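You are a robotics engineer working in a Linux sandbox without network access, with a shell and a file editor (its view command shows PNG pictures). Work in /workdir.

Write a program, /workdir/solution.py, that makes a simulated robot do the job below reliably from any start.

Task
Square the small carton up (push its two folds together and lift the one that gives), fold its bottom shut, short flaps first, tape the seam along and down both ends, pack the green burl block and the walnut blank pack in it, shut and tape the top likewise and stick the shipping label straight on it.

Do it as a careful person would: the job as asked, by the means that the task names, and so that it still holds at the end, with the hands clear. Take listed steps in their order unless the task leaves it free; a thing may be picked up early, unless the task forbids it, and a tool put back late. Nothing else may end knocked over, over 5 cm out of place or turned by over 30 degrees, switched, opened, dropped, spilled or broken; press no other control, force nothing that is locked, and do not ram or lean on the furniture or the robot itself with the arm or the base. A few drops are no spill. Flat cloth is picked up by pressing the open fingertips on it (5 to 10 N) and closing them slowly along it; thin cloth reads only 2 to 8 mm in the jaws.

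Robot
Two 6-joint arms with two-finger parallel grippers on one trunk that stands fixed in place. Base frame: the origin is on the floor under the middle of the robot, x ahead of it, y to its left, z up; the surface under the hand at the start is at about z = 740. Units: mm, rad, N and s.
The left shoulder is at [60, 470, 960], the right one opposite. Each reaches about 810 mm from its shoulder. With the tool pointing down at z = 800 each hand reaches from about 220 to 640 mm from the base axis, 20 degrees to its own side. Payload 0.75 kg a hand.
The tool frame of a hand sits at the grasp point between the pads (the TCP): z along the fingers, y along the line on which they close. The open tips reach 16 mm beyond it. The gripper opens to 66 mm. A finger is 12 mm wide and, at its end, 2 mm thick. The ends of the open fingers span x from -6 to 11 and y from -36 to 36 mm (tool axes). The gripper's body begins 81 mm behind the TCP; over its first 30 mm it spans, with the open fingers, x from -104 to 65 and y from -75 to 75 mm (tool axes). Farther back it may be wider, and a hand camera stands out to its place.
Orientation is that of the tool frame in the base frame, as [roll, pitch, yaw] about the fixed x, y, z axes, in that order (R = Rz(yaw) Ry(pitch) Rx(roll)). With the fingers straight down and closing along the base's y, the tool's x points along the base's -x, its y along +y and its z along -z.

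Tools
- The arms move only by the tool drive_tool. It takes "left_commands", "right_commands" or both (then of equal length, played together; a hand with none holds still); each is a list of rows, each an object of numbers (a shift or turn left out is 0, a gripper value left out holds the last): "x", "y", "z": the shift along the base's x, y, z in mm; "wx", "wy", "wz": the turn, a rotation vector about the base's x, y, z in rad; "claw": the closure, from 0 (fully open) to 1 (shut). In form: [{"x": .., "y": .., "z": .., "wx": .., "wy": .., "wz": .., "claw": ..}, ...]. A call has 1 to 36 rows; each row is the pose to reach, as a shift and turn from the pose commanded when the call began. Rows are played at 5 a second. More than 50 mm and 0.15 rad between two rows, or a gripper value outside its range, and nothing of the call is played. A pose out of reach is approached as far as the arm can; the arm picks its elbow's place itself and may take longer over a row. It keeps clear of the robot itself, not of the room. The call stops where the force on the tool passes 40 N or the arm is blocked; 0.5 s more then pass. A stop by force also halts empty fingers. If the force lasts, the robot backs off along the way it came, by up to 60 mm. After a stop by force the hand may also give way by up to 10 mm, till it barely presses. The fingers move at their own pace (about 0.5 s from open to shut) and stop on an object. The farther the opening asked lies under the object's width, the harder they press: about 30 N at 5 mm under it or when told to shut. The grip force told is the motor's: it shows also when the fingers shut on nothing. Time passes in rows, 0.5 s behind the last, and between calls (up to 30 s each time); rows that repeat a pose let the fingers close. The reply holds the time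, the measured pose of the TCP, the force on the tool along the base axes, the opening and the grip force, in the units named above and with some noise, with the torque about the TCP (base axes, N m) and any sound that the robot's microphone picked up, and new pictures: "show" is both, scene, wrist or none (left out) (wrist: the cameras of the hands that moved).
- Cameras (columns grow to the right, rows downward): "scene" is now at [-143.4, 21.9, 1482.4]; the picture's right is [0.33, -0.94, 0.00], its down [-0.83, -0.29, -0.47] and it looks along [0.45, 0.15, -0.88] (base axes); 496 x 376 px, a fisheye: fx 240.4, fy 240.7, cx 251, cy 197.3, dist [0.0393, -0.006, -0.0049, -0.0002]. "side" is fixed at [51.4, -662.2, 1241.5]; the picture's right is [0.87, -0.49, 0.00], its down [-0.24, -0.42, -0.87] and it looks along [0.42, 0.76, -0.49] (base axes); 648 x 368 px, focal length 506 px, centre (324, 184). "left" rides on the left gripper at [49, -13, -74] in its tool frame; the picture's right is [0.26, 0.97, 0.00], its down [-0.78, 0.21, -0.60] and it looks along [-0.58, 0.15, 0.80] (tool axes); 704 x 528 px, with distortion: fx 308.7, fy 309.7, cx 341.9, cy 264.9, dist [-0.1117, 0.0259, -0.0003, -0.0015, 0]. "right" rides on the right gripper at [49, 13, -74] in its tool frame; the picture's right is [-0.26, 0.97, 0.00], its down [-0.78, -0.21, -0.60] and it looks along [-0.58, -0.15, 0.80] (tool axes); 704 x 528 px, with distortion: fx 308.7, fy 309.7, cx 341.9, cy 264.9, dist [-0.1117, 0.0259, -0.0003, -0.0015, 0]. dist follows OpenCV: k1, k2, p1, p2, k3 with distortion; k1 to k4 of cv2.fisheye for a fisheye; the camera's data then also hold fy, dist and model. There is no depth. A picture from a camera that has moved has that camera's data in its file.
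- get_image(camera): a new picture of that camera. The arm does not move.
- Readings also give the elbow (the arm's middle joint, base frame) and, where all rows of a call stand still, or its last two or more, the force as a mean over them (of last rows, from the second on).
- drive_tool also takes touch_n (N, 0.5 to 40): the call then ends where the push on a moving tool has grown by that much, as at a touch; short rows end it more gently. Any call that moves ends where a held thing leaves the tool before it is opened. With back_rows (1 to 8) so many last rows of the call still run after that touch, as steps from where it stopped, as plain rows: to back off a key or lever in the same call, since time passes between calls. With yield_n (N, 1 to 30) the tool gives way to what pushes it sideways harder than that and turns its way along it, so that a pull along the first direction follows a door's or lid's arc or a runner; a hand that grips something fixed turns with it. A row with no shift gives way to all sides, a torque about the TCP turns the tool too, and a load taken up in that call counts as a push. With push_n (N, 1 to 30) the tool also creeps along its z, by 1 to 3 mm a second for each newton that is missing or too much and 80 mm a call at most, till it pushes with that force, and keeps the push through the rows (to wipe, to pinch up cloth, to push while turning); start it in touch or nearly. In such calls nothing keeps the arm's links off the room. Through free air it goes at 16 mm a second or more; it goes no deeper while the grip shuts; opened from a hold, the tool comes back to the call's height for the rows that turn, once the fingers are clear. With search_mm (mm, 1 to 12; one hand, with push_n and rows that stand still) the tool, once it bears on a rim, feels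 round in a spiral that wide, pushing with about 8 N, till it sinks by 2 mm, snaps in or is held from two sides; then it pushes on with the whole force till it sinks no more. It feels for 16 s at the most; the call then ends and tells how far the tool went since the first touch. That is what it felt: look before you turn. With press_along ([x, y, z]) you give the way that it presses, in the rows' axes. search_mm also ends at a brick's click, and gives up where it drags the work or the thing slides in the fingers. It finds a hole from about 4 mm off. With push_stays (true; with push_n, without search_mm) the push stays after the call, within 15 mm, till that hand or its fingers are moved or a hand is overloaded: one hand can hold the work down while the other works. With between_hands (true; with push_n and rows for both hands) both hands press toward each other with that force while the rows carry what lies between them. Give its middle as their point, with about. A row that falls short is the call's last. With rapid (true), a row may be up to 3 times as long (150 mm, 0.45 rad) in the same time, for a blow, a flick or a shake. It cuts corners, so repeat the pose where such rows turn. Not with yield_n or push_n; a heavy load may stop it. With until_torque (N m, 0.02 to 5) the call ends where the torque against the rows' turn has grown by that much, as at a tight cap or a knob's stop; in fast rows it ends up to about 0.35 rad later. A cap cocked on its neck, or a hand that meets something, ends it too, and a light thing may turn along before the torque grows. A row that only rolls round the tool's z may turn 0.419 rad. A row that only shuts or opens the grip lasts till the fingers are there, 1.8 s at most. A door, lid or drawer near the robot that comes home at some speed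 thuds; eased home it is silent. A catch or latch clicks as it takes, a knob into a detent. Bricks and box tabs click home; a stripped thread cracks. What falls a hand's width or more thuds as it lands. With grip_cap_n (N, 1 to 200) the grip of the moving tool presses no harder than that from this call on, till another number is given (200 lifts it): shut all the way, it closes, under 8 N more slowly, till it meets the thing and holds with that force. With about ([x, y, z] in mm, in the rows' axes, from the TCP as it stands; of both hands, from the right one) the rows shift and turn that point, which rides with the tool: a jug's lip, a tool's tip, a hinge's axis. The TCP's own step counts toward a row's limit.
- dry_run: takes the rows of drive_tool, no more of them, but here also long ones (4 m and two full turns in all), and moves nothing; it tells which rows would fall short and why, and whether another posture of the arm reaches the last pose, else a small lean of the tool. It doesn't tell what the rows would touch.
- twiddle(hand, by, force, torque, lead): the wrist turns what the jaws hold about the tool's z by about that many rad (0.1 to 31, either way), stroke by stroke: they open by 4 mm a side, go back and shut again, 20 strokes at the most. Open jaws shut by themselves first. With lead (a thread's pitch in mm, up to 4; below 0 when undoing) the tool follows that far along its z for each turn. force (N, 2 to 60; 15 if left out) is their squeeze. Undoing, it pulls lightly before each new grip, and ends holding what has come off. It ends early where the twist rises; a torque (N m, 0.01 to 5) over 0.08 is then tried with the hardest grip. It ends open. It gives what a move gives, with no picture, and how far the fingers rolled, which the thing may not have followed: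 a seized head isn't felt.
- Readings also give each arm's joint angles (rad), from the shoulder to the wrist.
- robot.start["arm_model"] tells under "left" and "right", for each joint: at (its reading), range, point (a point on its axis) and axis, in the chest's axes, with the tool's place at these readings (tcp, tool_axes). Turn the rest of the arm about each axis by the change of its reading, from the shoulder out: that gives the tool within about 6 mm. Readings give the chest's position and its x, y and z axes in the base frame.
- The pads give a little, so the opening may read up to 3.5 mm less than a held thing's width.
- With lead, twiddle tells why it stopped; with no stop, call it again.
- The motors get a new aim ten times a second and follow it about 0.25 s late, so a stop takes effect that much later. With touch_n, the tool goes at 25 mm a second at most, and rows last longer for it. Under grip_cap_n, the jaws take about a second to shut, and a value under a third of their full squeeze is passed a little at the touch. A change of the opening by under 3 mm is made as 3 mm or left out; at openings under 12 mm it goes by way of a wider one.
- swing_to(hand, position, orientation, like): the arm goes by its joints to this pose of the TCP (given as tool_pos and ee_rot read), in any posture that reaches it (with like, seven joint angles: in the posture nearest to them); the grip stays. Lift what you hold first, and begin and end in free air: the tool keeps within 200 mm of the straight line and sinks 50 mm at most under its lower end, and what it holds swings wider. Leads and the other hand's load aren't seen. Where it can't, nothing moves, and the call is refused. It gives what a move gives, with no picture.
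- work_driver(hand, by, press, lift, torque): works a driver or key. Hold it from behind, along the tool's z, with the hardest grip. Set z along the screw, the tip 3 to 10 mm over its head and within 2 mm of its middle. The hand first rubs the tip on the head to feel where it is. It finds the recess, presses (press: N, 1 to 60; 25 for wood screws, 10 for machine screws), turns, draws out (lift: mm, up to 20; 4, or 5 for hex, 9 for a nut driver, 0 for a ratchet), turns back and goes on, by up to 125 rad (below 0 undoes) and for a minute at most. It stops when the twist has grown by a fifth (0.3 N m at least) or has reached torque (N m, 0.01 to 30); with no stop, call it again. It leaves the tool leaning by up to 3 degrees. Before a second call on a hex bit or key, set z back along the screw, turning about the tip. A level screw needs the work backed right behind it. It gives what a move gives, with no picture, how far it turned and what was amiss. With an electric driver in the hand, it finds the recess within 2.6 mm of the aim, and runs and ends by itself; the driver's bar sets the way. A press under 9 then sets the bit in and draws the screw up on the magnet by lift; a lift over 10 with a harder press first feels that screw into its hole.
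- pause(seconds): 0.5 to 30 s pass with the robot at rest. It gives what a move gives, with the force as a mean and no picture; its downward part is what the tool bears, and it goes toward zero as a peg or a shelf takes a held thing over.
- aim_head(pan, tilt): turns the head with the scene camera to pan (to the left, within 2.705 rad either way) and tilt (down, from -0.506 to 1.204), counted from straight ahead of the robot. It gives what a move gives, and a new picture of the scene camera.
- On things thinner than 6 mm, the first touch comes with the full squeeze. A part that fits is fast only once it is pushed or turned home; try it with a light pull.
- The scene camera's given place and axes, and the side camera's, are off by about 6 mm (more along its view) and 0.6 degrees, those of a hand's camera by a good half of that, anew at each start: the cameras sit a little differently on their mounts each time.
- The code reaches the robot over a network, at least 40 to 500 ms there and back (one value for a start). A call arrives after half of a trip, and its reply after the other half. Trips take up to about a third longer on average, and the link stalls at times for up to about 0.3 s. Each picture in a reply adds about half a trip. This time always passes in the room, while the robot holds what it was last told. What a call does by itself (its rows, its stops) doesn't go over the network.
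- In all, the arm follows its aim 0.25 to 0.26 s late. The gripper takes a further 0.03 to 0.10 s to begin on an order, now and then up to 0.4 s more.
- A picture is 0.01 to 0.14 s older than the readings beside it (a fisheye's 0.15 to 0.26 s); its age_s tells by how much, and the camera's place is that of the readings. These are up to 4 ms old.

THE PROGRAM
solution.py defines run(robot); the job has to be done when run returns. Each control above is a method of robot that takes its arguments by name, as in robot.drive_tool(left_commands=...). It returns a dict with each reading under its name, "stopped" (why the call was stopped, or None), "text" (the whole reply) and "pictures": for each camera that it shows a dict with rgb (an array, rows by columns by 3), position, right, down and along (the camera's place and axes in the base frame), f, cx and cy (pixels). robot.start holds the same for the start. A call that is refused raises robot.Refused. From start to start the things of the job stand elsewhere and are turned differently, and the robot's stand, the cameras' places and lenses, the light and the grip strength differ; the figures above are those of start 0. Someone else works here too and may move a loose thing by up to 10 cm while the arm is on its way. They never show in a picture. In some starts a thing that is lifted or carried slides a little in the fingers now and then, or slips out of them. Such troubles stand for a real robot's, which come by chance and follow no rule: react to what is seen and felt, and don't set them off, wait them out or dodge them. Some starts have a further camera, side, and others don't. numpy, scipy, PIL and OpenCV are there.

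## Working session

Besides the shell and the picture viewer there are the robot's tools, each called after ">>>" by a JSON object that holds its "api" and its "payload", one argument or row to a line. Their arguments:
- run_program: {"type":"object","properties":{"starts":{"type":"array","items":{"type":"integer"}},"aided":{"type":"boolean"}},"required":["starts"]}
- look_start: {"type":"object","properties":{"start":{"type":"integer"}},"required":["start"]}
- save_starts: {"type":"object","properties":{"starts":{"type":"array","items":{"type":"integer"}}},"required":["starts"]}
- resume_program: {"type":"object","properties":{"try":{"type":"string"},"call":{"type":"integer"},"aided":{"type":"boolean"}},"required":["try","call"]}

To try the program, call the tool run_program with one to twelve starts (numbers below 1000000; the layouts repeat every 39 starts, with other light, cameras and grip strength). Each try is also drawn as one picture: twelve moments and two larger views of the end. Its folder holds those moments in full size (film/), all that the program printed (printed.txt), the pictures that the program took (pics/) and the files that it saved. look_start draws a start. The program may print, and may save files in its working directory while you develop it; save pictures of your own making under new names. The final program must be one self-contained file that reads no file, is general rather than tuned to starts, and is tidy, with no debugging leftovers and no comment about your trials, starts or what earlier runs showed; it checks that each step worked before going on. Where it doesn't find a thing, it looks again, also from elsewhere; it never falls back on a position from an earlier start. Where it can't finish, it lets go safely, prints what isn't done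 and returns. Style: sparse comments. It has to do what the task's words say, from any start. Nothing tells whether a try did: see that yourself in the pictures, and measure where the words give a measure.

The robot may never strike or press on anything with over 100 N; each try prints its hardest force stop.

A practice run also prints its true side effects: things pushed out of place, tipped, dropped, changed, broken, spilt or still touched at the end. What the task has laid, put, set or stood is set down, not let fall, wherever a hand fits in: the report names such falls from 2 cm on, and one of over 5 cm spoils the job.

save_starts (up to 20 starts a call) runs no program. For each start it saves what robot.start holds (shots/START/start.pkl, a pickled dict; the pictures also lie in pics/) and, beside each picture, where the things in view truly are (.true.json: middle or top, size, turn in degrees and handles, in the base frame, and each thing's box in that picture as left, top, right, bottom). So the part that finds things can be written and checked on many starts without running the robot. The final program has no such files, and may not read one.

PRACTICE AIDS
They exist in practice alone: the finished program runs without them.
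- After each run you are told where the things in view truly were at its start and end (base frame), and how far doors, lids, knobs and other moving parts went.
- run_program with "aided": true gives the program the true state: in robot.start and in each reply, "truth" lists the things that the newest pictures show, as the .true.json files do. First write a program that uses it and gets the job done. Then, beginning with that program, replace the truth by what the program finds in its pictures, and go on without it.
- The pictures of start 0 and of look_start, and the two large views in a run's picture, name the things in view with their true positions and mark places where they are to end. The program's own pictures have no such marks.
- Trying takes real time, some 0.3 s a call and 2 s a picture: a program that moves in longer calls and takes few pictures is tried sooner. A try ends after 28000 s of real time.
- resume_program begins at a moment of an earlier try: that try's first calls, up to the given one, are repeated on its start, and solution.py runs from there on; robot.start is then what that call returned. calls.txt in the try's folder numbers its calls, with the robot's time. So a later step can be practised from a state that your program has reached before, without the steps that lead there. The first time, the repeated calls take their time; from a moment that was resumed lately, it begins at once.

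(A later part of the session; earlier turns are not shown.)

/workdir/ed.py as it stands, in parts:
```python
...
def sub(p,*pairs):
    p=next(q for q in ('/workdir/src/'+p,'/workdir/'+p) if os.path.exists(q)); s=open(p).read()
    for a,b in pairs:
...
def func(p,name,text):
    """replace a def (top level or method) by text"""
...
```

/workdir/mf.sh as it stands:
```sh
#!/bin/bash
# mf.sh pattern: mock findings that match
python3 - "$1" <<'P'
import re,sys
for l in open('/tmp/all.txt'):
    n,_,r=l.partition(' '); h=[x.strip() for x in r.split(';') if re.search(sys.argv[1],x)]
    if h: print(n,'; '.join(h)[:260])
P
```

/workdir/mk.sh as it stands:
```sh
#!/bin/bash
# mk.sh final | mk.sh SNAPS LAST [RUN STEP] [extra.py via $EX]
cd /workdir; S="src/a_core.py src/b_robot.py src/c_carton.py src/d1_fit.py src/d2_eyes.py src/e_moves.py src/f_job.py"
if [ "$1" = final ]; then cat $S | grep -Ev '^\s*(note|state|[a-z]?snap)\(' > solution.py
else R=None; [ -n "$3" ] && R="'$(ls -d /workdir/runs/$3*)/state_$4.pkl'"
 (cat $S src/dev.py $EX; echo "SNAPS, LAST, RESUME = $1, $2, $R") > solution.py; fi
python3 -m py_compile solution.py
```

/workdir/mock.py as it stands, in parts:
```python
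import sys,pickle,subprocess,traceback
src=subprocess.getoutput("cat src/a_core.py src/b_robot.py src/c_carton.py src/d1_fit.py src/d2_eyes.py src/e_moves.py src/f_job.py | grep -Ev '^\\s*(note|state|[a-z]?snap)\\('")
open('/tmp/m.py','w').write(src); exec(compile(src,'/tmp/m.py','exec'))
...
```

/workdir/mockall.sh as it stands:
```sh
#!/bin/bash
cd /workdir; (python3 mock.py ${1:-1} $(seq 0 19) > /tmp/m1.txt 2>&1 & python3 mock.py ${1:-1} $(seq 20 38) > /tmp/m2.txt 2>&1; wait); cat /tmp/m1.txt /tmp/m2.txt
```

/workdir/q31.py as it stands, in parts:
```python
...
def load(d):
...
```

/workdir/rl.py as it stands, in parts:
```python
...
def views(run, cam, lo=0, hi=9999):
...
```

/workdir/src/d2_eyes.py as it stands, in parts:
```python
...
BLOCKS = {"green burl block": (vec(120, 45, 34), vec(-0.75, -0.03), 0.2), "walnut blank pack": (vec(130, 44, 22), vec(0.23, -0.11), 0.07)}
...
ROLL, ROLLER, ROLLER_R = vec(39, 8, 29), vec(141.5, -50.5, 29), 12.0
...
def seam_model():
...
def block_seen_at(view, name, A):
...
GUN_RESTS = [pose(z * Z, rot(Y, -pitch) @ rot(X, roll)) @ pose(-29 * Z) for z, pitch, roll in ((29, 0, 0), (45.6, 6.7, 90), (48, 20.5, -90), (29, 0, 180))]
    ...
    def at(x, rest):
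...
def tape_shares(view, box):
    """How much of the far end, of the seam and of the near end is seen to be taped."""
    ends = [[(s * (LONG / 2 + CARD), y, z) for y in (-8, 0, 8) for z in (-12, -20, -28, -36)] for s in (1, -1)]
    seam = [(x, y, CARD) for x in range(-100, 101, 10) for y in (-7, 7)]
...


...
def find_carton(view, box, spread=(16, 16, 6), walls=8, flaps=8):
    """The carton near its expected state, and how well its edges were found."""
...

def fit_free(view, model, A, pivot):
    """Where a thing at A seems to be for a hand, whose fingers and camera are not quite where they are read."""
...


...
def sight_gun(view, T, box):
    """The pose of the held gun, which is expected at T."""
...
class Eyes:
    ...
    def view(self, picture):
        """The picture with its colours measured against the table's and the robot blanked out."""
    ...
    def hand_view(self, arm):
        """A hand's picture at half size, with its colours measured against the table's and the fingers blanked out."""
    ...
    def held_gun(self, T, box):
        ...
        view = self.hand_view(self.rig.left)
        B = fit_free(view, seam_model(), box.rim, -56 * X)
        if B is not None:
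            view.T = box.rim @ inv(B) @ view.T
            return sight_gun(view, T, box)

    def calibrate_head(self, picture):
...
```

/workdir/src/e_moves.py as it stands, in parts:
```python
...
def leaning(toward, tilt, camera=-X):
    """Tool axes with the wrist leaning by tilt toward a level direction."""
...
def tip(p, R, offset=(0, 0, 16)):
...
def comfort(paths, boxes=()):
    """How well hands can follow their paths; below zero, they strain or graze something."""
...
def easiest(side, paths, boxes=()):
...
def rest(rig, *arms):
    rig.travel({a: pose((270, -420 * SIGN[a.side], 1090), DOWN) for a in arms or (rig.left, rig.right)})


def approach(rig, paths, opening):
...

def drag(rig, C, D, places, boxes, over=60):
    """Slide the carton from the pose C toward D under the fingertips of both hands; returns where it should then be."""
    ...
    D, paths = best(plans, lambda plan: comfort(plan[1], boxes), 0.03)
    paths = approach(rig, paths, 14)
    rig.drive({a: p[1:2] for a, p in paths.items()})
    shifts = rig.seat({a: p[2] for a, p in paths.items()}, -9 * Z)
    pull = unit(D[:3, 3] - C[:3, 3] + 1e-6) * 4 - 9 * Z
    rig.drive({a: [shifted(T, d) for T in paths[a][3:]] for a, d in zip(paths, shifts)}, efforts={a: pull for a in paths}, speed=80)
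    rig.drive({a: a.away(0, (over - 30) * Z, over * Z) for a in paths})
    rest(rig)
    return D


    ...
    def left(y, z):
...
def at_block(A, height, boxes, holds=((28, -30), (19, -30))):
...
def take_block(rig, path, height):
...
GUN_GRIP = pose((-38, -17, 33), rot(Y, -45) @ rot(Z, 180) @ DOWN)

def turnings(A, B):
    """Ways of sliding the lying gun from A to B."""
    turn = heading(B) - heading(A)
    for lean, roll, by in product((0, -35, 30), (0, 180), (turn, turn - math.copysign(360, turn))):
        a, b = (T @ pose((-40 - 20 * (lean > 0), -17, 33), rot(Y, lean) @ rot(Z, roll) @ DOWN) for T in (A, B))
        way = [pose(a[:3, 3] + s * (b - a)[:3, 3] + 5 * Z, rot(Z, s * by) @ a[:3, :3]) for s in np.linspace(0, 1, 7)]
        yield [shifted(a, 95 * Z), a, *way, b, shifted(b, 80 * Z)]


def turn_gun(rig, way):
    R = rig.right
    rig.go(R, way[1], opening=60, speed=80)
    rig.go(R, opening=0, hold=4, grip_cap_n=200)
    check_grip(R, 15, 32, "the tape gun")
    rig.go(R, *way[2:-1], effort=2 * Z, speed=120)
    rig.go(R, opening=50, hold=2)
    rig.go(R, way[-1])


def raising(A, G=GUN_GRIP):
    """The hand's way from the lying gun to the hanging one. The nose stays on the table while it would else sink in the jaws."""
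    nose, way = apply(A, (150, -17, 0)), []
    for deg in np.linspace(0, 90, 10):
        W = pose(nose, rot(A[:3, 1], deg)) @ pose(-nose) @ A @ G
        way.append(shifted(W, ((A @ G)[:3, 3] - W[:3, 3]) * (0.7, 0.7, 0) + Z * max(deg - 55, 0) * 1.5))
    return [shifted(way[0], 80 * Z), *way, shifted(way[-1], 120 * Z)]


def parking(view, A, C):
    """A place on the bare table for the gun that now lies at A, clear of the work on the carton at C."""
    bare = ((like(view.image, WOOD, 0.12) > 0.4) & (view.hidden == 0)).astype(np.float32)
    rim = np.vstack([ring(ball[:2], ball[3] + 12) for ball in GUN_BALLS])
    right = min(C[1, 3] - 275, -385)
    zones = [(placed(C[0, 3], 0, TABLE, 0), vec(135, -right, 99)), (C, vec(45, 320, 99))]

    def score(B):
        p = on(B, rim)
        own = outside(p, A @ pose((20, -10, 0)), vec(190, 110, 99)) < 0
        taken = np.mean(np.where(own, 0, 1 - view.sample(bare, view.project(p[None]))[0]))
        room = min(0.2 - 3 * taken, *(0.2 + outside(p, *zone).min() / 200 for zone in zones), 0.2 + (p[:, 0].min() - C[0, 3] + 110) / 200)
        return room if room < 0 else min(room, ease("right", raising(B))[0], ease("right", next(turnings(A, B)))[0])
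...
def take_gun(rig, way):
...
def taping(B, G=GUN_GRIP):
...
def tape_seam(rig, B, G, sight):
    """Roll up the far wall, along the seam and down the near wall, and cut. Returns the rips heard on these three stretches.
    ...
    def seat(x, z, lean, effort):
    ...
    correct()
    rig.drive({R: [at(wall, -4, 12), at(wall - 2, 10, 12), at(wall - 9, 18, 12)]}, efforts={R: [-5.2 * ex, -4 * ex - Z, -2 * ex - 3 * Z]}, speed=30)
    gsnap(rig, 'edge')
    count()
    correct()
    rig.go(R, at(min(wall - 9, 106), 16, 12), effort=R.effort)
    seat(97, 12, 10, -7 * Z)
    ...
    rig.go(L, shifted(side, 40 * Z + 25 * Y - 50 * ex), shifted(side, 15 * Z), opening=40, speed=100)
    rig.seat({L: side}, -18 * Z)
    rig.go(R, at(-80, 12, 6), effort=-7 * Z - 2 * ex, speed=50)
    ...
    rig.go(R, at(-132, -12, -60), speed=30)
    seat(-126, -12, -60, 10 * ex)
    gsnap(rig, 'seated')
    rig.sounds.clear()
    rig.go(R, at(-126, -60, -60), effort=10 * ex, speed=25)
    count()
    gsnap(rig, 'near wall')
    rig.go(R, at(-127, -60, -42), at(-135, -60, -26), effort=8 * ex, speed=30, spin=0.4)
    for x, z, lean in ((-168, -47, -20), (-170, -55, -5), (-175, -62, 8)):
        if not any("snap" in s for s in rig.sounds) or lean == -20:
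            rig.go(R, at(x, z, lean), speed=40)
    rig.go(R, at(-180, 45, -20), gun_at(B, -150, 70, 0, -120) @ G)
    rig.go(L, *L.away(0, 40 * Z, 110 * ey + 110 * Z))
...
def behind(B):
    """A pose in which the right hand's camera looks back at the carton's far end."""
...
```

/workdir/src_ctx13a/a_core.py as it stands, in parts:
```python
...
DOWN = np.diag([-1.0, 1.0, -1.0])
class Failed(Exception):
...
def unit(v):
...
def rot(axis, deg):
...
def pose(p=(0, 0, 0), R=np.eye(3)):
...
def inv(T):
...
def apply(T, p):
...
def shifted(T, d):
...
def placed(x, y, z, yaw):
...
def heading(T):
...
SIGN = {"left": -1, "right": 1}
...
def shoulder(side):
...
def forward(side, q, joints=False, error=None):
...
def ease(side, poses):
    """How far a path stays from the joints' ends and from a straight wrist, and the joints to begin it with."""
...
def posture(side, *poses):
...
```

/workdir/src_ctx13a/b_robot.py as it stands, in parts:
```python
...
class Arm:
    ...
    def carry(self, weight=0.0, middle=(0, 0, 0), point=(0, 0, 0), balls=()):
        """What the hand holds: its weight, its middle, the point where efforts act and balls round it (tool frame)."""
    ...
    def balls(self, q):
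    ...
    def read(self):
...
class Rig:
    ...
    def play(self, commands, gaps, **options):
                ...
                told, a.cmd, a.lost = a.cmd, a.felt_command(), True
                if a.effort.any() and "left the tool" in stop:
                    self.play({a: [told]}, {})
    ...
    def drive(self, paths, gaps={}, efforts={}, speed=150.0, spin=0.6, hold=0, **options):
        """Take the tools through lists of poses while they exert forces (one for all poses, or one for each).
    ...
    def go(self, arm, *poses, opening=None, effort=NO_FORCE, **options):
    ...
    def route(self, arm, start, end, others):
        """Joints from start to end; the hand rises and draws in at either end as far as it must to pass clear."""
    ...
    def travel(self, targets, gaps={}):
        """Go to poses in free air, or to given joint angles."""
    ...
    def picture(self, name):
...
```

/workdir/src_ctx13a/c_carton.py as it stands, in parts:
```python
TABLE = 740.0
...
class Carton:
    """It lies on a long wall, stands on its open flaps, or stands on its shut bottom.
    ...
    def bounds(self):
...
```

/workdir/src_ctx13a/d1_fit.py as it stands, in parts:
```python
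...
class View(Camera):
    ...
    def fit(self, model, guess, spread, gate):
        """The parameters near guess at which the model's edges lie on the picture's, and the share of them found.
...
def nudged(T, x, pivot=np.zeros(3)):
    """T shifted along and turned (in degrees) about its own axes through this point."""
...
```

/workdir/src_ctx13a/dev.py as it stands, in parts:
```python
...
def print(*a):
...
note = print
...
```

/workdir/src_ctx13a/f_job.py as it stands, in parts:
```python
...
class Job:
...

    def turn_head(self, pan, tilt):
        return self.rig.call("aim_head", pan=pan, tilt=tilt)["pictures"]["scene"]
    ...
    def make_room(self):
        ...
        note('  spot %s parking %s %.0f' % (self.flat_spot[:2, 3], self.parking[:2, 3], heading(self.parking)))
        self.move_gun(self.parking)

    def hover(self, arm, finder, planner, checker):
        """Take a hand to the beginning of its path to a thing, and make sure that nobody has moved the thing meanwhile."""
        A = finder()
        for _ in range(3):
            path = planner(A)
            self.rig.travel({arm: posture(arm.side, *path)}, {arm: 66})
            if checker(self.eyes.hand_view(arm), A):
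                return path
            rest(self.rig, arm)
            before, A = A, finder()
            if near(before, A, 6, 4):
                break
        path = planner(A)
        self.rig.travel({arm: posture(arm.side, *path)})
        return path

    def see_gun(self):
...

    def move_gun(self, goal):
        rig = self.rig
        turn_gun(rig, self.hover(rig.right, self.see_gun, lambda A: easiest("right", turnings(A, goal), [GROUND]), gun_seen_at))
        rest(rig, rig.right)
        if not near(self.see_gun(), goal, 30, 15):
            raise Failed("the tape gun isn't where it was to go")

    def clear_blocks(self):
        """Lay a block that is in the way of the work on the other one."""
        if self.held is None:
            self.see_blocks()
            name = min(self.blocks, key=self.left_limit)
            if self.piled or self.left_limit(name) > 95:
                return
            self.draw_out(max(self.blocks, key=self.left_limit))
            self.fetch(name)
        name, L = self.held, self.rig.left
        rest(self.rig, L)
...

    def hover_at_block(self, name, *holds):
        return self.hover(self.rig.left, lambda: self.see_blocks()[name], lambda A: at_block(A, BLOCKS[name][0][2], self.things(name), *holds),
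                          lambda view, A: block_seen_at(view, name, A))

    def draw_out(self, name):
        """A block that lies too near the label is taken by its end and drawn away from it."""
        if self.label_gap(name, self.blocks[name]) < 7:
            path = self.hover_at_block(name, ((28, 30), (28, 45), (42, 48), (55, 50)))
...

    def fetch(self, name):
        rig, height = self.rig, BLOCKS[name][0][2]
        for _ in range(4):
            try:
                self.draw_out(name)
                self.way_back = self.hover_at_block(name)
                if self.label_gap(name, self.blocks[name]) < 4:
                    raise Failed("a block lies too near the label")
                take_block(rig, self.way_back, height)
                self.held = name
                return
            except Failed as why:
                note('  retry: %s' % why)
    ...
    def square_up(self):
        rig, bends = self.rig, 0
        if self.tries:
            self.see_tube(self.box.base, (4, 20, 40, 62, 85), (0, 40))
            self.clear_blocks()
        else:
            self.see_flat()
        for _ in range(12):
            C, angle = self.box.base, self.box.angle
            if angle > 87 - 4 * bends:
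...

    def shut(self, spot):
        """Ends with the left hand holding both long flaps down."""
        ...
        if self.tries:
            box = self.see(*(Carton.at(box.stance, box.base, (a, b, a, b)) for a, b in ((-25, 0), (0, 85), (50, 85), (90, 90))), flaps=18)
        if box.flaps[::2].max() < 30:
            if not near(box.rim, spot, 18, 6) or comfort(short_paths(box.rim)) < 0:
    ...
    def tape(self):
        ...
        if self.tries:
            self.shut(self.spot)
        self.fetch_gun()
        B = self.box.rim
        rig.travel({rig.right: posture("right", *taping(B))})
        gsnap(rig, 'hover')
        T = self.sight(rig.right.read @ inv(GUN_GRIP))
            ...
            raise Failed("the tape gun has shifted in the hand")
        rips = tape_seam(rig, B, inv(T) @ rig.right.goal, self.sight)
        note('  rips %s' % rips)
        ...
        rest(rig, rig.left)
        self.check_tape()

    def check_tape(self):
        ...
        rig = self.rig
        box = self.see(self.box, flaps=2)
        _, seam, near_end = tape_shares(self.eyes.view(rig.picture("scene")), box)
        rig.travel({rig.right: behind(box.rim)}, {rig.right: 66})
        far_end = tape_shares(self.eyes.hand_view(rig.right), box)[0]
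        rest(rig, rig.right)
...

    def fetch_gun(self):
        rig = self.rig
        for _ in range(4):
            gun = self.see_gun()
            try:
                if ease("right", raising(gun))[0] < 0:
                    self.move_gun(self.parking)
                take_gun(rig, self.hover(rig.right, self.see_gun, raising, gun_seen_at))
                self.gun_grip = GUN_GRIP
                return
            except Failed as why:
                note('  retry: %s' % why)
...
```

```bash
cd /workdir && cp -r src src_ctx14a && cat > /tmp/e1.py <<'EOF'
import sys; sys.path.insert(0,'/workdir')
from ed import *
sub('e_moves.py',
 ("pose((270, -420 * SIGN[a.side], 1090), DOWN)", "pose((245, -490 * SIGN[a.side], 1115), DOWN)"),
 ('''    paths = approach(rig, paths, 14)
    rig.drive({a: p[1:2] for a, p in paths.items()})
    shifts = rig.seat({a: p[2] for a, p in paths.items()}, -9 * Z)
    pull = unit(D[:3, 3] - C[:3, 3] + 1e-6) * 4 - 9 * Z
    rig.drive({a: [shifted(T, d) for T in paths[a][3:]] for a, d in zip(paths, shifts)}, efforts={a: pull for a in paths}, speed=80)
    rig.drive({a: a.away(0, (over - 30) * Z, over * Z) for a in paths})
    rest(rig)
    return D
''', '''    press_along(rig, approach(rig, paths, 14), over)
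    rest(rig)
    return D
'''),
 ('''def drag(rig, C, D''', '''def press_along(rig, paths, over=60):
    rig.drive({a: p[1:2] for a, p in paths.items()}, dict.fromkeys(paths, 14))
    shifts = rig.seat({a: p[2] for a, p in paths.items()}, -9 * Z)
    pull = unit(sum(p[-1] - p[2] for p in paths.values())[:3, 3] + 1e-6) * 4 - 9 * Z
    rig.drive({a: [shifted(T, d) for T in paths[a][3:]] for a, d in zip(paths, shifts)}, efforts={a: pull for a in paths}, speed=80)
    rig.drive({a: a.away(0, (over - 30) * Z, over * Z) for a in paths})


def drag(rig, C, D'''),
)
func('e_moves.py','turnings','''
def turnings(A, B):
    """Ways of sliding the lying gun from A to B. Its side plate, if that is on top, covers the handle's root."""
    turn, up = heading(B) - heading(A), np.sign(A[2, 2])
    for lean, roll, by in product((0, -35, 30), (0, 180), (turn, turn - math.copysign(360, turn))):
        G = pose((-40 - 22 * (lean > 0) - 22 * (up < 0), -17, 29 + 4 * up), rot(X, 90 - 90 * up) @ rot(Y, lean) @ rot(Z, roll) @ DOWN)
        a, b = A @ G, B @ G
        way = [pose(a[:3, 3] + s * (b - a)[:3, 3] + 5 * Z, rot(Z, s * by) @ a[:3, :3]) for s in np.linspace(0, 1, 7)]
        yield [shifted(a, 95 * Z), a, *way, b, shifted(b, 80 * Z)]


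def rollings(A, B):
    """Ways of sliding a gun that lies on its wrong side toward B and of rolling it up onto its edge there."""
    for yaw in (0, 180, -30, 150, 30, -150):
        W = placed(*B[:3, 3], yaw) @ GUN_RESTS[-1]
        rim = pose(apply(W, ROLL + (0, 54, 24)))
        for *way, b, _ in turnings(A, W):
            roll = [rim @ pose(R=rot(W[:3, 0], deg)) @ inv(rim) @ b for deg in range(0, 81, 10)]
            yield [*way, *roll, roll[-1] @ pose(-70 * Z)]


def topplings(A):
    """Ways of pushing a gun that stands on an edge over onto its side plate."""
    top, away = apply(A, ROLL) + 36 * Z, A[:3, 2]
    home = (shoulder("right") - top) * (1, 1, 0)
    for tilt, turn in product((15, 28, 40, 50), (0, 180, 90, -90)):
        axes = leaning(home, tilt, rot(Z, turn) @ home)
        yield [tip(top + d * away + up * Z, axes) for d, up in ((60, 80), (60, 0), (-20, 0), (-5, 70))]


def pullings(A, B):
    """Ways of drawing a gun whose handle is out of reach toward B under the fingertips."""
    hub = apply(A, ROLL) + 25 * Z
    home, step = ((p - hub) * (1, 1, 0) for p in (shoulder("right"), B[:3, 3]))
    for tilt, turn in product((15, 28, 38, 45), (0, 180, 90, -90)):
        axes = leaning(home, tilt, rot(Z, turn) @ home)
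        yield [tip(hub + d, axes) for d in (70 * Z, 14 * Z, 0, step * min(1, 160 / np.linalg.norm(step)))]


def gun_move(A, B, boxes):
    """What to do next with a gun at A that is to lie at B, and the hand's path for it."""
    if abs(A[2, 2]) < 0.5:
        return topple_gun, easiest("right", topplings(A), boxes)
    way = easiest("right", (turnings if A[2, 2] > 0 else rollings)(A, B), boxes)
    return (turn_gun, way) if comfort({"right": way}, boxes) > 0 else (pull_gun, easiest("right", pullings(A, B), boxes))


def topple_gun(rig, way):
    rig.go(rig.right, way[1], opening=14, speed=80)
    rig.go(rig.right, *way[2:], speed=50)


def pull_gun(rig, way):
    press_along(rig, {rig.right: way})
''')
sub('f_job.py',
 ('''        """Take a hand to the beginning of its path to a thing, and make sure that nobody has moved the thing meanwhile."""
        A = finder()
        for _ in range(3):
            path = planner(A)
            self.rig.travel({arm: posture(arm.side, *path)}, {arm: 66})
            if checker(self.eyes.hand_view(arm), A):
                return path
            rest(self.rig, arm)
            before, A = A, finder()
            if near(before, A, 6, 4):
                break
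        path = planner(A)
        self.rig.travel({arm: posture(arm.side, *path)})
        return path
''','''        """Take a hand to the beginning of its path to a thing; returns where that then is, for somebody may move it meanwhile."""
        A = finder()
        for _ in range(3):
            self.rig.travel({arm: posture(arm.side, *planner(A))}, {arm: 66})
            if checker(self.eyes.hand_view(arm), A):
                return A
            rest(self.rig, arm)
            before, A = A, finder()
            if near(before, A, 6, 4):
                break
        self.rig.travel({arm: posture(arm.side, *planner(A))})
        return A
'''),
 ('''    def turn_head(self''','''    def persist(self, arm, action):
        """Try something with one hand a few times while the other one stays where it is."""
        for _ in range(4):
            try:
                return action()
            except Failed as why:
                note('  retry: %s' % why)
                trouble = why
                if arm.weight:
                    break
                self.rig.go(arm, *arm.away(0, 70 * Z), opening=60)
                rest(self.rig, arm)
        raise trouble

    def turn_head(self'''),
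)
func('f_job.py','move_gun','''
    def move_gun(self, goal):
        rig, boxes = self.rig, [GROUND, STAND, self.box.bounds()]

        def move():
            A = self.hover(rig.right, self.see_gun, lambda A: gun_move(A, goal, boxes)[1], gun_seen_at)
            action, way = gun_move(A, goal, boxes)
            note('  %s from %s %.0f %.1f comfort %.2f' % (action.__name__, I(A[:3, 3]), heading(A), A[2, 2], comfort({"right": way}, boxes)))
            action(rig, way)
            rest(rig, rig.right)

        for _ in range(7):
            if near(self.see_gun(), goal, 22, 10):
                return
            self.persist(rig.right, move)
        raise Failed("the tape gun won't go to its place")
''')
func('f_job.py','hover_at_block','''
    def hover_at_block(self, name, *holds):
        def planner(A):
            return at_block(A, BLOCKS[name][0][2], self.things(name), *holds)

        return planner(self.hover(self.rig.left, lambda: self.see_blocks()[name], planner, lambda view, A: block_seen_at(view, name, A)))
''')
func('f_job.py','fetch','''
    def fetch(self, name):
        def take():
            self.draw_out(name)
            self.way_back = self.hover_at_block(name)
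            if self.label_gap(name, self.blocks[name]) < 4:
                raise Failed("a block lies too near the label")
            take_block(self.rig, self.way_back, BLOCKS[name][0][2])

        self.persist(self.rig.left, take)
        self.held = name
''')
func('f_job.py','fetch_gun','''
    def fetch_gun(self):
        """Ends with the gun hanging over the carton's far end."""
        rig, gun = self.rig, self.see_gun()
        if not near(gun, self.parking, 50, 20) or ease("right", raising(gun))[0] < 0:
            self.move_gun(self.parking)
        self.see(self.box, spread=(6, 6, 3), flaps=2)
        self.gun_grip = GUN_GRIP
        take_gun(rig, raising(self.hover(rig.right, self.see_gun, raising, gun_seen_at)))
        rig.travel({rig.right: posture("right", *taping(self.box.rim))})
''')
sub('f_job.py',
 ('''        rest(rig, rig.right)
        self.see(self.box, spread=(6, 6, 3), flaps=2)

    def tape(self):''','''        rest(rig, rig.right)

    def tape(self):'''),
 ('''            self.shut(self.spot)
        self.fetch_gun()
        B = self.box.rim
        rig.travel({rig.right: posture("right", *taping(B))})
''','''            self.shut(self.spot)
        self.persist(rig.right, self.fetch_gun)
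'''),
 ("tape_seam(rig, B, inv(T)","tape_seam(rig, self.box.rim, inv(T)"),
)
EOF
python3 /tmp/e1.py; cat mock.py | head -120
```

```text
import sys,pickle,subprocess,traceback
src=subprocess.getoutput("cat src/a_core.py src/b_robot.py src/c_carton.py src/d1_fit.py src/d2_eyes.py src/e_moves.py src/f_job.py | grep -Ev '^\\s*(note|state|[a-z]?snap)\\('")
open('/tmp/m.py','w').write(src); exec(compile(src,'/tmp/m.py','exec'))
np.set_printoptions(precision=1,suppress=True,linewidth=200)
LAY=pickle.load(open('layouts.pkl','rb')); W={}; rng=np.random.default_rng(int(sys.argv[1]))
class Bot:
    class Refused(Exception): pass
    def __init__(s,st): s.start=st
    def __getattr__(s,n): return lambda **a: {'pictures':{'scene':None,'left':None,'right':None}}
_init=Arm.__init__; _read,_q=Arm.raw,Arm.q
def init(a,rig,side): a.rig,a.side=rig,side; a._q=_q.fget(a); a.goal=_read.fget(a); a._g=66; _init(a,rig,side)
Arm.__init__=init; Arm.read=property(lambda a:a.goal); Arm.q=property(lambda a:a._q); Arm.force=property(lambda a:-getattr(a,'effort',NO_FORCE)); Arm.opening=property(lambda a:a._g)
def where(): return '/'.join(f.name for f in traceback.extract_stack() if f.filename=='/tmp/m.py' and f.name not in('attempt','go','drive','commands','run','seat','<dictcomp>'))
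_commands=Arm.commands
def commands(a,steps):
    out=_commands(a,steps); a._way=[]
    for T,_ in steps: a._q=nearest(a.side,T,a._q); a._way.append(a._q)
    return out
Arm.commands=commands
def low(k,v):
    k=k+' '+where()
    k=k.replace('tip_over/','').replace('fetch/','').replace('square_up/','')
    if v<W['low'].get(k,1e9): W['low'][k]=v
def play(rig,cmds,gaps,**o):
    n=len(next(iter(cmds.values()))); W['t']+=n/5+0.8; job=W['job']
    ways={a:a._way if a in cmds else [a._q]*n for a in (rig.left,rig.right)}
    for i in range(n):
        (p,r),(c,s)=(a.balls(w[i]) for a,w in ways.items())
        d=(np.linalg.norm(p[:,None]-c,axis=2)-r[:,None]-s).min()
        if d<(-16 if 'fold_long' in where() or 'straddle' in where() else -3): low('arms',d)
        for a,(p,r) in zip(ways,((p,r),(c,s))):
            if a not in cmds: continue
            if margin(ways[a][i])<0.03: low('margin '+a.side,100*margin(ways[a][i]))
            boxes={'feeder':job.feeder[0],'tongue':job.feeder[1],'platform':(pose((-32,0,783)),vec(210,605,50))} if hasattr(job,'feeder') else {}
            if 'label' in where(): boxes.pop('tongue')
            if not any(k in where() for k in('take_block','put','draw_block')): boxes.update({n[:5]:block_box(n,A) for n,A in W['blocks'].items()})
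            for k,b in boxes.items():
                d=(outside(p,*b)-r).min()
                if d<3: low(k+' '+a.side,d)
    for a,g in gaps.items():
        if g is not None: a._g=g or (2 if 'flap' in where() or 'label' in where() else 22)
    if 'touch_n' in o:
        for a in cmds: a.goal=shifted(a.goal,-14*Z)
        return 'as much as was asked'
    return ''
Rig.play=play
def swing(rig,a,T,like=None): a.lost=False
Rig.swing=swing
Eyes.head_known=True; Eyes.view=lambda e,p:None; Eyes.calibrate_head=lambda e,p:True; Eyes.__init__=lambda e,rig:setattr(e,'rig',rig); Eyes.hand_view=lambda e,a:None; Eyes.calibrate_arm=lambda e,s,v,m:len(v)<4 and low('views '+s,len(v))
def jitter(T,mm=6,deg=2.5): return placed(*(T[:2,3]+rng.normal(0,mm,2)),T[2,3],heading(T)+rng.normal(0,deg))
find_table_edge=lambda v:{200:230,250:264,300:312}[W['edge']]; find_label=lambda v:W['label']; find_gun=lambda v:W['gun']; find_flat=lambda v:W['flat']
def find_block(v,n,floor,*a): A=W['blocks'].get(n); return A if A is not None and abs(A[2,3]-floor)<5 else None
def find_carton(v,box,**k):
    if 'see_tube' in where(): return Carton.at('lying',W['flat'],angle=W.get('angle',2)),0.8
    if box.stance=='lying' and box.angle<9: return box,0.8
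    return Carton.at(box.stance,jitter(box.base,3,1.2),box.flaps,box.angle if box.angle<60 else 90),0.8 if box.stance!='lying' or not 'tip_over' in where() else 0.6
def wrap(name,after):
    f=globals()[name]
    def g(*a,**k): r=f(*a,**k); after(*a,**k); return r
    globals()[name]=g
wrap('drag',lambda rig,C,D,p,b,o=0:W.update(flat=jitter(shifted(D,10*Y),4,1.5))); wrap('turn_gun',lambda rig,way:W.update(gun=jitter(W['goal'],3,2)))
wrap('crack_open',lambda *a:W.update(angle=18,flat=shifted(W['flat'],14*Y))); wrap('overbend',lambda *a:W.update(angle=90,flat=shifted(W['flat'],18*Y)))
_fetch=Job.fetch
def fetch(j,n): _fetch(j,n); W['blocks'].pop(n); W['held']=n
Job.fetch=fetch
def put(rig,path):
    if 'clear_blocks' in where(): W['pl']=1; (n,A),=W['blocks'].items(); W['blocks'][W['held']]=shifted(A,BLOCKS[n][0][2]*Z)
wrap('put_block',put)
_sv=Job.shove
def sv(j,B): low('shove%s'%B[:2,3],0); _sv(j,B)
Job.shove=sv
_do=Job.draw_out
def do(j,n): W['dn']=n; _do(j,n)
Job.draw_out=do
wrap('draw_block',lambda rig,p,d:(W['blocks'].update({W['dn']:shifted(W['blocks'][W['dn']],d)}),low('drew',np.linalg.norm(d))))
press_roller=lambda rig,way,f:-16*way*-1
class V:
    hidden=np.zeros((2,2)); image=np.ones((2,2,3))
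    def project(s,p): return p
    def sample(s,m,p): return (p[...,0]>W['edge']).astype(float)
_parking=parking; parking=lambda v,A,C:_parking(V(),A,C)
exec(open('mock_extra.py').read())
_shut=Job.shut
def shut(j,B): j.spots=getattr(j,'spots',[])+[np.round([*B[:2,3],heading(B)])]; _shut(j,B)
Job.shut=shut
for s in map(int,sys.argv[2:] or range(39)):
    W.clear(); W.update(LAY[s],low={},t=0); W['blocks']=dict(W['blocks']); job=W['job']=Job(Bot(W['start'])); out=[]
    for name,step in job.steps():
        try: step()
        except Failed as e:
            out.append('FAIL %s in %s'%(e,'/'.join(f.name for f in traceback.extract_tb(e.__traceback__)[1:-1]))); break
    if hasattr(job,'spots'): print(s,'spots',*job.spots)
    print(s,'P'*bool(W.get('pl')),*out,*('%s %.0f;'%(k.replace('seal/',''),v) for k,v in W['low'].items()))
```

```bash
cd /workdir && python3 - <<'EOF'
import pickle,glob,re,collections
C=collections.Counter()
for d in sorted(glob.glob('runs/0[6-8]*/log.pkl')):
    try: L=pickle.load(open(d,'rb'))
    except Exception: continue
    for e in L:
        s=e.get('reply',{}).get('stopped')
        if s: C[re.sub(r'[\d.]+','N',s)]+=1
for k,v in C.most_common(): print(v,k[:260])
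EOF
cat mock_extra.py; grep -n "sight\|close" runs/088_start20/out.txt | head -40
```

```text
92 stopped in row N (left hand): the force on the tool changed by as much as was asked; the commanded pose now lies on the row's line, as far along as the tool got
57 stopped in row N (right hand): the force on the tool changed by as much as was asked; the commanded pose now lies on the row's line, as far along as the tool got
31 stopped in row N (right hand): the held thing left the tool; the commanded pose is now the measured one
25 stopped in row N (left hand): the force on the tool passed its limit at N N (the readings are from after the stop); the commanded pose is now the measured one
19 stopped in row N (right hand): the force on the tool passed its limit at N N (the readings are from after the stop); the commanded pose is now the measured one
2 stopped in row N (left hand): the arm was blocked (hand on the other arm); the commanded pose is now the measured one
2 stopped in row N (left hand): the held thing left the tool; the commanded pose is now the measured one
1 stopped in row N (right hand): the arm was blocked (hand on the other arm); the commanded pose is now the measured one
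1 stopped in row N (left hand): the arm was blocked (hand on something outside); the commanded pose is now the measured one
Eyes.held_gun=lambda e,T,box:T

gun_seen_at=lambda *a:True; block_seen_at=lambda *a:True; tape_shares=lambda *a:(1,1,1)
Job.label_at=staticmethod(lambda v,P:P if P[2,3]>830 else None)
_turnings=turnings
def turnings(A,B): W['goal']=B; return _turnings(A,B)
45:   close [-0.7  0.8 -2.8 -0.2  0.3  0.8] 0.81
46:   sight [110 -13 34]
56:   close [-0.8  0.6 -2.7 -0.2  0.3  0.8] 0.82
57:   sight [117 0 -31]
59:   close [-1.   0.7 -2.6 -0.2  0.5  0.7] 0.81
60:   sight [109 1 11]
66:   close [-0.6  0.6 -2.9 -0.2  0.3  0.7] 0.58
67:   sight [7 4 -2]
123:   close [-0.2  1.7 -4.8  0.7  0.1 -1. ] 0.79
124:   sight [108 -7 40]
135:   close [ 0.   1.7 -4.9  0.7  0.  -0.9] 0.83
136:   sight [115 -4 -32]
138:   close [-0.4  1.7 -4.8  0.5  0.4 -1. ] 0.78
139:   sight [106 0 6]
145:   close [ 0.7  1.8 -5.4  1.2 -0.5 -0.5] 0.59
146:   sight [10 -8 10]
172:   close [-13.7  19.9   3.8  -6.    0.3  -0.4] 0.51
173:   sight [108 -32 29]
186:   close [ -4.  -18.6  -1.5   1.1   0.8  -1.4] 0.44
187:   sight [110 9 38]
197:   close [-0.  -0.5 -4.3  2.4 -0.4 -0.1] 0.44
198:   sight [109 4 -69]
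200:   close [  2.1 -22.2  -7.2   2.1  -0.7  -0.4] 0.46
201:   sight [118 11 56]
205:   close [-14.4 -12.2   8.2   1.2   3.5  -1.1] 0.32
206:   sight None
231:   close [-14.9  17.9   5.9  -5.1   1.3   0. ] 0.46
232:   sight [107 -35 30]
244:   close [-14.8  18.    5.1  -5.5   1.2   0.2] 0.47
245:   sight [106 -36 26]
```

```bash
cd /workdir && cat > /tmp/e2.py <<'EOF'
import sys; sys.path.insert(0,'/workdir')
from ed import *
sub('b_robot.py', ('''if a.effort.any() and "left the tool" in stop:''', '''if a.effort.any() and a.side + " hand" not in stop:'''))
func('d2_eyes.py','fit_free','''
def find_seam(view, B):
    """Where the rim B seems to be for the hand that rests on it."""
    edges, gate = seam_model()
    x, found = view.fit(lambda x: edges(nudged(B, x, -56 * X)), np.zeros(6), (7, 3.5, 3, 1, 0.7, 0.8), gate)
    note('   close', x, '%.2f' % found)
    return nudged(B, x, -56 * X) if found > 0.5 else B
''')
sub('d2_eyes.py', ('''        B = fit_free(view, seam_model(), box.rim, -56 * X)
        if B is not None:
            view.T = box.rim @ inv(B) @ view.T
            return sight_gun(view, T, box)
''','''        view.T = box.rim @ inv(find_seam(view, box.rim)) @ view.T
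        return sight_gun(view, T, box)
'''),
 ("for z in (-12, -20, -28, -36)]", "for z in (-12, -24, -36, -48)]"))
sub('e_moves.py',
 ('''    rig.drive({R: [at(wall, -4, 12), at(wall - 2, 10, 12), at(wall - 9, 18, 12)]}, efforts={R: [-5.2 * ex, -4 * ex - Z, -2 * ex - 3 * Z]}, speed=30)
''','''    rig.drive({R: [at(wall, -4, 12), at(wall - 2, 14, 12), at(wall - 9, 28, 12)]}, efforts={R: [-5.2 * ex, -4 * ex, -2 * ex]}, speed=30)
'''),
 ("at(min(wall - 9, 106), 16, 12)", "at(min(wall - 9, 102), 26, 12)"),
 ("rig.seat({L: side}, -18 * Z)", "rig.seat({L: side}, -14 * Z)"),
 ("seat(-126, -12, -60, 10 * ex)", "seat(-126, -12, -60, 7.5 * ex)"),
 ("effort=10 * ex, speed=25", "effort=R.effort, speed=25"),
 ('''    rig.go(R, at(-127, -60, -42), at(-135, -60, -26), effort=8 * ex, speed=30, spin=0.4)
    for x, z, lean in ((-168, -47, -20), (-170, -55, -5), (-175, -62, 8)):
        if not any("snap" in s for s in rig.sounds) or lean == -20:
            rig.go(R, at(x, z, lean), speed=40)
''','''    rig.go(R, at(-127, -56, -42), at(-135, -46, -24), effort=R.effort, speed=30, spin=0.4)
    rig.go(R, at(-168, -40, -20), speed=40)
'''))
func('f_job.py','check_tape','''
    def taped(self):
        """The head sees the seam and the near end; the right hand looks at the far end."""
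        rig = self.rig
        _, seam, near_end = tape_shares(self.eyes.view(rig.picture("scene")), self.box)
        note('  tape seam %.2f near %.2f' % (seam, near_end))
        if seam < 0.8 or near_end < 0.6:
            return False
        rig.travel({rig.right: behind(self.box.rim)}, {rig.right: 66})
        far_end = tape_shares(self.eyes.hand_view(rig.right), self.box)[0]
        note('  tape far %.2f' % far_end)
        rest(rig, rig.right)
        return far_end > 0.6
''')
sub('f_job.py',
 ('''        if self.tries:
            self.shut(self.spot)
''','''        if self.tries:
            with suppress(Failed):
                self.move_gun(self.parking)
            if self.see_flaps().flaps.min() > 75 and self.taped():
                return
            self.shut(self.spot)
'''),
 ('''        self.check_tape()
''','''        self.see(self.box, flaps=2)
        if not self.taped():
            raise Failed("the tape doesn't cover the seam and both ends")
'''),
 ('''            box = self.see(*(Carton.at(box.stance, box.base, (a, b, a, b)) for a, b in ((-25, 0), (0, 85), (50, 85), (90, 90))), flaps=18)
''','''            box = self.see_flaps()
'''),
 ('''    def shut(self, spot):''','''    def see_flaps(self):
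        return self.see(*(Carton.at(self.box.stance, self.box.base, (a, b, a, b)) for a, b in ((-25, 0), (0, 85), (50, 85), (90, 90))), flaps=18)

    def shut(self, spot):'''),
)
EOF
python3 /tmp/e2.py; cat > q60.py <<'EOF'
# coverage of gun_move over landing poses
import sys,subprocess,time
src=subprocess.getoutput("cat src/a_core.py src/b_robot.py src/c_carton.py src/d1_fit.py src/d2_eyes.py src/e_moves.py src/f_job.py | grep -Ev '^\\s*(note|state|[a-z]?snap)\\('")
exec(src)
B=placed(450,-570,TABLE,-125); box=Carton.at('on flaps',placed(355,-115,0,-23),SHUT); boxes=[GROUND,STAND,box.bounds()]
rng=np.random.default_rng(0)
for k in map(int,sys.argv[1:]):
    print('rest',k); t=time.time(); n=0
    for x in range(750,299,-75):
        line=''
        for y in range(-300,-901,-100):
            for yaw in rng.uniform(0,90)+np.arange(4)*90:
                A=placed(x,y,TABLE,yaw)@GUN_RESTS[k]; n+=1
                act,way=gun_move(A,B,boxes); c=comfort({'right':way},boxes)
                ch={'turn_gun':'t','pull_gun':'p','topple_gun':'o'}[act.__name__]
                line+=ch if c>0 else '.'
            line+=' '
        print(x,line)
    print('%.2f s each'%((time.time()-t)/n))
EOF
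(python3 q60.py 0 1 > /tmp/a.txt & timeout 550 python3 q60.py 3 > /tmp/b.txt; wait); cat /tmp/a.txt /tmp/b.txt
```

```text
rest 0
750 ppp. tppp tppp tppp pp.t .p.. .... 
675 tppt tptt ptpt ptpt tppp pppt .pp. 
600 tttt tttt tttt tttt tttt pppt pppt 
525 tttt tttt tttt tttt tttt tttt pttt 
450 tttt tttt tttt tttt tttt tttt pttt 
375 ttpt tttt tttt tttt tttt tttt tttt 
300 tttt tttt tttt tttt tttt tttt tttt 
0.03 s each
rest 1
750 .ooo .ooo o.oo .ooo ..oo ..o. .... 
675 oooo oooo oooo oooo oooo .ooo ..o. 
600 oooo oooo oooo oooo oooo oooo oooo 
525 oooo oooo oooo oooo oooo oooo oooo 
450 oooo oooo oooo oooo oooo oooo oooo 
375 oooo oooo oooo oooo oooo oooo oooo 
300 oooo oooo oooo oooo oooo oooo oooo 
0.01 s each
rest 3
750 tpp. tppp tppp t.p. .ppt .p.t .... 
675 tppt ttpt pppt pppt tppp pppt ..p. 
600 tttt tttt tttt tttt tttt tppt tppp 
525 tttt tttt tttt tttt tttt tttt pptt 
450 ttpp tttt tttt tttt tttt tttt ttpt 
375 ttpp tttt tttt tttt tttt tttt tttt 
300 tttt tttt tttt tttt tttt tttt tttt 
0.18 s each
```

```bash
cd /workdir && cat > ex/m1.py <<'EOF'
_tape = Job.tape
def tape(self):
    rig, R = self.rig, self.rig.right
    if not hasattr(self, 'dropped'):
        self.dropped = 0
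    rng = np.random.default_rng(int(self.gun_home[0, 3] * 100) + self.dropped)
    while self.dropped < 5:
        self.dropped += 1
        self.move_gun(self.parking)
        def one():
            self.move_gun(self.parking)
            take_gun(rig, raising(self.hover(R, self.see_gun, raising, gun_seen_at)))
            way = rig.route(R, R.q, posture("right", *taping(self.box.rim)), [rig.left.balls(rig.left.q)])
            way = [forward('right', q) for q in way]
            k = int(len(way) * rng.uniform(0, 0.6))
            if k: rig.go(R, *way[1:k + 1], speed=200)
            R.carry()
            print('  DROP', self.dropped, I(R.read[:3, 3]))
            with suppress(Failed):
                rig.go(R, *way[k + 1:k + 3], opening=66, speed=200, hold=3)
            rest(rig, R)
        self.persist(R, one)
        print('  LANDED', head(rig), tthing(rig, 'red tape gun'))
        self.move_gun(self.parking)
        print('  RECOVERED', head(rig))
    _tape(self)
Job.tape = tape
EOF
./mockall.sh > /tmp/all.txt; ./mf.sh 'FAIL|Error'; tail -3 /tmp/all.txt | cut -c1-600; EX=ex/m1.py ./mk.sh 1 5
```

```text
37 P platform right tape/tape_seam 0;
38 spots [ 352. -115.  -23.] [365. -85. -33.]
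38 P tongue left stand_up/tumble 3; shove[ 375. -150.] turn_over 0; margin right shut_top/shut/fold_short_flaps/approach/travel 3;
```

```bash
cd /workdir && cat plib.py | head -60; cat > q61.py <<'EOF'
# carton fit with / without the untaped gate on batch pictures
from rl import *
import plib, re, sys
G=find_carton.__globals__
for run in sys.argv[1:]:
    txt=open(glob.glob('runs/%s/out.txt'%run)[0]).read()
    sees={int(m[1]):(m[2],[float(a) for a in m[3].split()],float(m[4])) for m in re.finditer(r'\[(\d+) t\d+\] see (\w+) \[([^\]]*)\] ([\d.]+)',txt)}
    out=[]
    for n,v,t,rig in views(run,'scene'):
        if n in sees and sees[n][2]<1:
            st={'lying':'lying','flaps':'on flaps','ottom':'on bottom'}[sees[n][0]]
            b,f=find_carton(v,Carton(st,sees[n][1]),flaps=3)
            out.append('%s%.0f/%+.0f'%(st[3],100*sees[n][2],100*(f-sees[n][2])))
    print(run,*out)
EOF
timeout 500 python3 q61.py 088_start20 088_start9 088_start35
```

```text
from lib import *
import time
for f in ('b_robot','c_carton','d1_fit','d2_eyes','e_moves'): exec(open('/workdir/src/%s.py'%f).read())
class Fake:
    def __init__(s,st): s.start=st
def shot(s):
    st=pickle.load(open(f'shots/{s}/start.pkl','rb')); return Eyes(Rig(Fake(st))),st['pictures']['scene'],{t['name']:t for t in json.load(open(f'shots/{s}/pics/000_scene.true.json'))['things']}
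def draw(view,edges,p,half=60,sc=5,solids=None):
    u,v=view.project(np.array(p,float)).astype(int); rgb=view.rgb.copy(); rgb[view.hidden>0]//=2; rgb[view.hidden>0,2]+=60
    im=Image.fromarray(rgb).crop((u-half,v-half,u+half,v+half)).resize((int(2*half*sc),)*2,Image.BICUBIC); d=ImageDraw.Draw(im)
    if solids is not None: edges=edges[~screened(view.T[:3,3],edges.mean(1),solids)]
    for a,b in (view.project(edges)-(u-half,v-half)+.5)*sc: d.line([*(a*.8+b*.2),*(a*.2+b*.8)],fill=(0,255,255))
    return im

NAMES = ['front', 'left', 'back', 'right']
def truth_carton(seen, mem):
    get = lambda n, d=0: mem['small carton ' + n]['now'] if 'small carton ' + n in mem else d
    ang = next((seen['small carton %s wall' % n]['now'] if n != 'back' else 180 - seen['small carton back wall']['now'] for n in NAMES[1:] if 'small carton %s wall' % n in seen), get('left wall', 90))
    up, lo = [get(n + ' top flap') for n in NAMES], [get(n + ' bottom flap') for n in NAMES]
    names = ['small carton'] + ['small carton %s wall' % n for n in NAMES[1:]] + ['small carton %s %s flap' % (n, e) for e in ('top', 'bottom') for n in NAMES]
    pairs = [(P[0][:3, 3], seen[n]['centre']) for n, P in zip(names, panels(ang, up, lo)) if n in seen]
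    if len(pairs) < 4: return None
    A, B = (np.array(a, float) for a in zip(*pairs))
    Rm = Rotation.align_vectors(B - B.mean(0), A - A.mean(0))[0].as_matrix()
    F = pose(B.mean(0) - Rm @ A.mean(0), Rm)
    if F[2, 1] > 0.99:
        C = F @ pose((-75 * math.cos(math.radians(ang)) * -1, 0, 0), LYING.T)
        return Carton('lying', (*C[:2, 3], heading(C), ang, 0, *up))
    if F[2, 2] < -0.99:
        C = F @ pose(R=rot(Y, 180)); return Carton('on flaps', (*F[:2, 3], heading(C), 180 - ang, F[2, 3] - 866.5, lo[0], lo[3], lo[2], lo[1]))
    if F[2, 2] > 0.99: return Carton('on bottom', (*F[:2, 3], heading(F), ang, F[2, 3] - 794.1, *up))
def frames(run, cam='scene'):
    run = sorted(glob.glob('/workdir/runs/%s*/' % run), key=len)[0]
    log = pickle.load(open(run + 'log.pkl', 'rb')); files = sorted(glob.glob(run + 'pics/*_%s.png' % cam), key=lambda f: int(f.split('/')[-1].split('_')[0]))
    ents = []; last = None; mem = {}
    for e in log:
        r = e['reply']
        if 'left_tool_pos' in r: last = r
        seen = {t['name']: t for t in r.get('truth', [])}; mem = {**mem, **seen}
        if cam in e['pics']: ents.append((e, last, seen, mem))
    for f, (e, last, seen, mem) in zip(files[-len(ents):], ents):
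        if last: yield f, e, last, seen, mem
def note(*a): pass
088_start20 n81/-0 n81/-1 n85/+0 f82/+0 f81/+1 f81/-0 f80/+1 f70/+1 f76/-0 f69/-0 b81/-2 b78/-3 b75/-3 b68/-2 b85/-2 b86/-1 b80/-1 b77/-2 b72/-3 b83/-6 b63/-22 b87/-3 b74/-2 b70/-6 b77/-2 b74/-3 b65/-25 b82/-2 b74/-2 b67/-21 b84/-2
088_start9 n80/+1 n87/+1 n84/+0 f80/+1 f78/-1 f81/+0 f76/+0 f74/+2 f76/-0 f76/-2 f80/-2 b80/-0 b80/+0 b78/-1 b77/-4 b72/-2 b73/-2 b77/-1 b67/+4 b68/-1 b77/-3 b78/-4 b82/-7
088_start35 n82/-0 n73/-0 n85/+1 n84/+0 f82/+0 f85/-1 f78/+0 f78/-0 f86/-2 f77/+1 f76/-5 f76/-0 f74/-1 f75/-1 b79/-0 b76/+0 b76/-0 b70/+0 b67/+9 b71/-1 b69/-1 b70/+0 b74/-3 b77/-1 b80/-3 b87/-3 b80/-1 b78/-4 b79/-2 b79/-4 b69/-2
```

```bash
cd /workdir && grep -E "see ottom.* 0\.(63|65|67) " runs/088_start20/out.txt; grep -B3 -A1 -E "see ottom.* 0\.(63) " runs/088_start20/out.txt | cut -c1-200
```

```text
[346 t712] see ottom [351 -112 -33 89 0 90 90 89 90] 0.63 true ottom [366 -91 -32 90 -2 91 95 91 96]
[459 t932] see ottom [356 -106 -27 95 0 91 90 90 90] 0.65 true ottom [369 -91 -31 91 -2 90 93 90 92]
[497 t1010] see ottom [358 -103 -27 95 0 91 90 90 90] 0.67 true ottom [370 -91 -31 91 -2 90 92 90 92]
     slack -6.0+7.8 F [-2 4 16] -6.0+7.0 F [0 0 11]
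     slack 1.8+0.4 F [-6 9 22] 1.0+0.2 F [-6 -9 21]
[345 t712] long90 | L e[-2 1 0] F[-6 9 22] g28 | R e[0 -2 0] F[-6 -9 21] g29 ottom [366 -91 -32 90 -2 91 95 91 96]
[346 t712] see ottom [351 -112 -33 89 0 90 90 89 90] 0.63 true ottom [366 -91 -32 90 -2 91 95 91 96]
     slack -6.0+6.1 F [-3 11 25]
```

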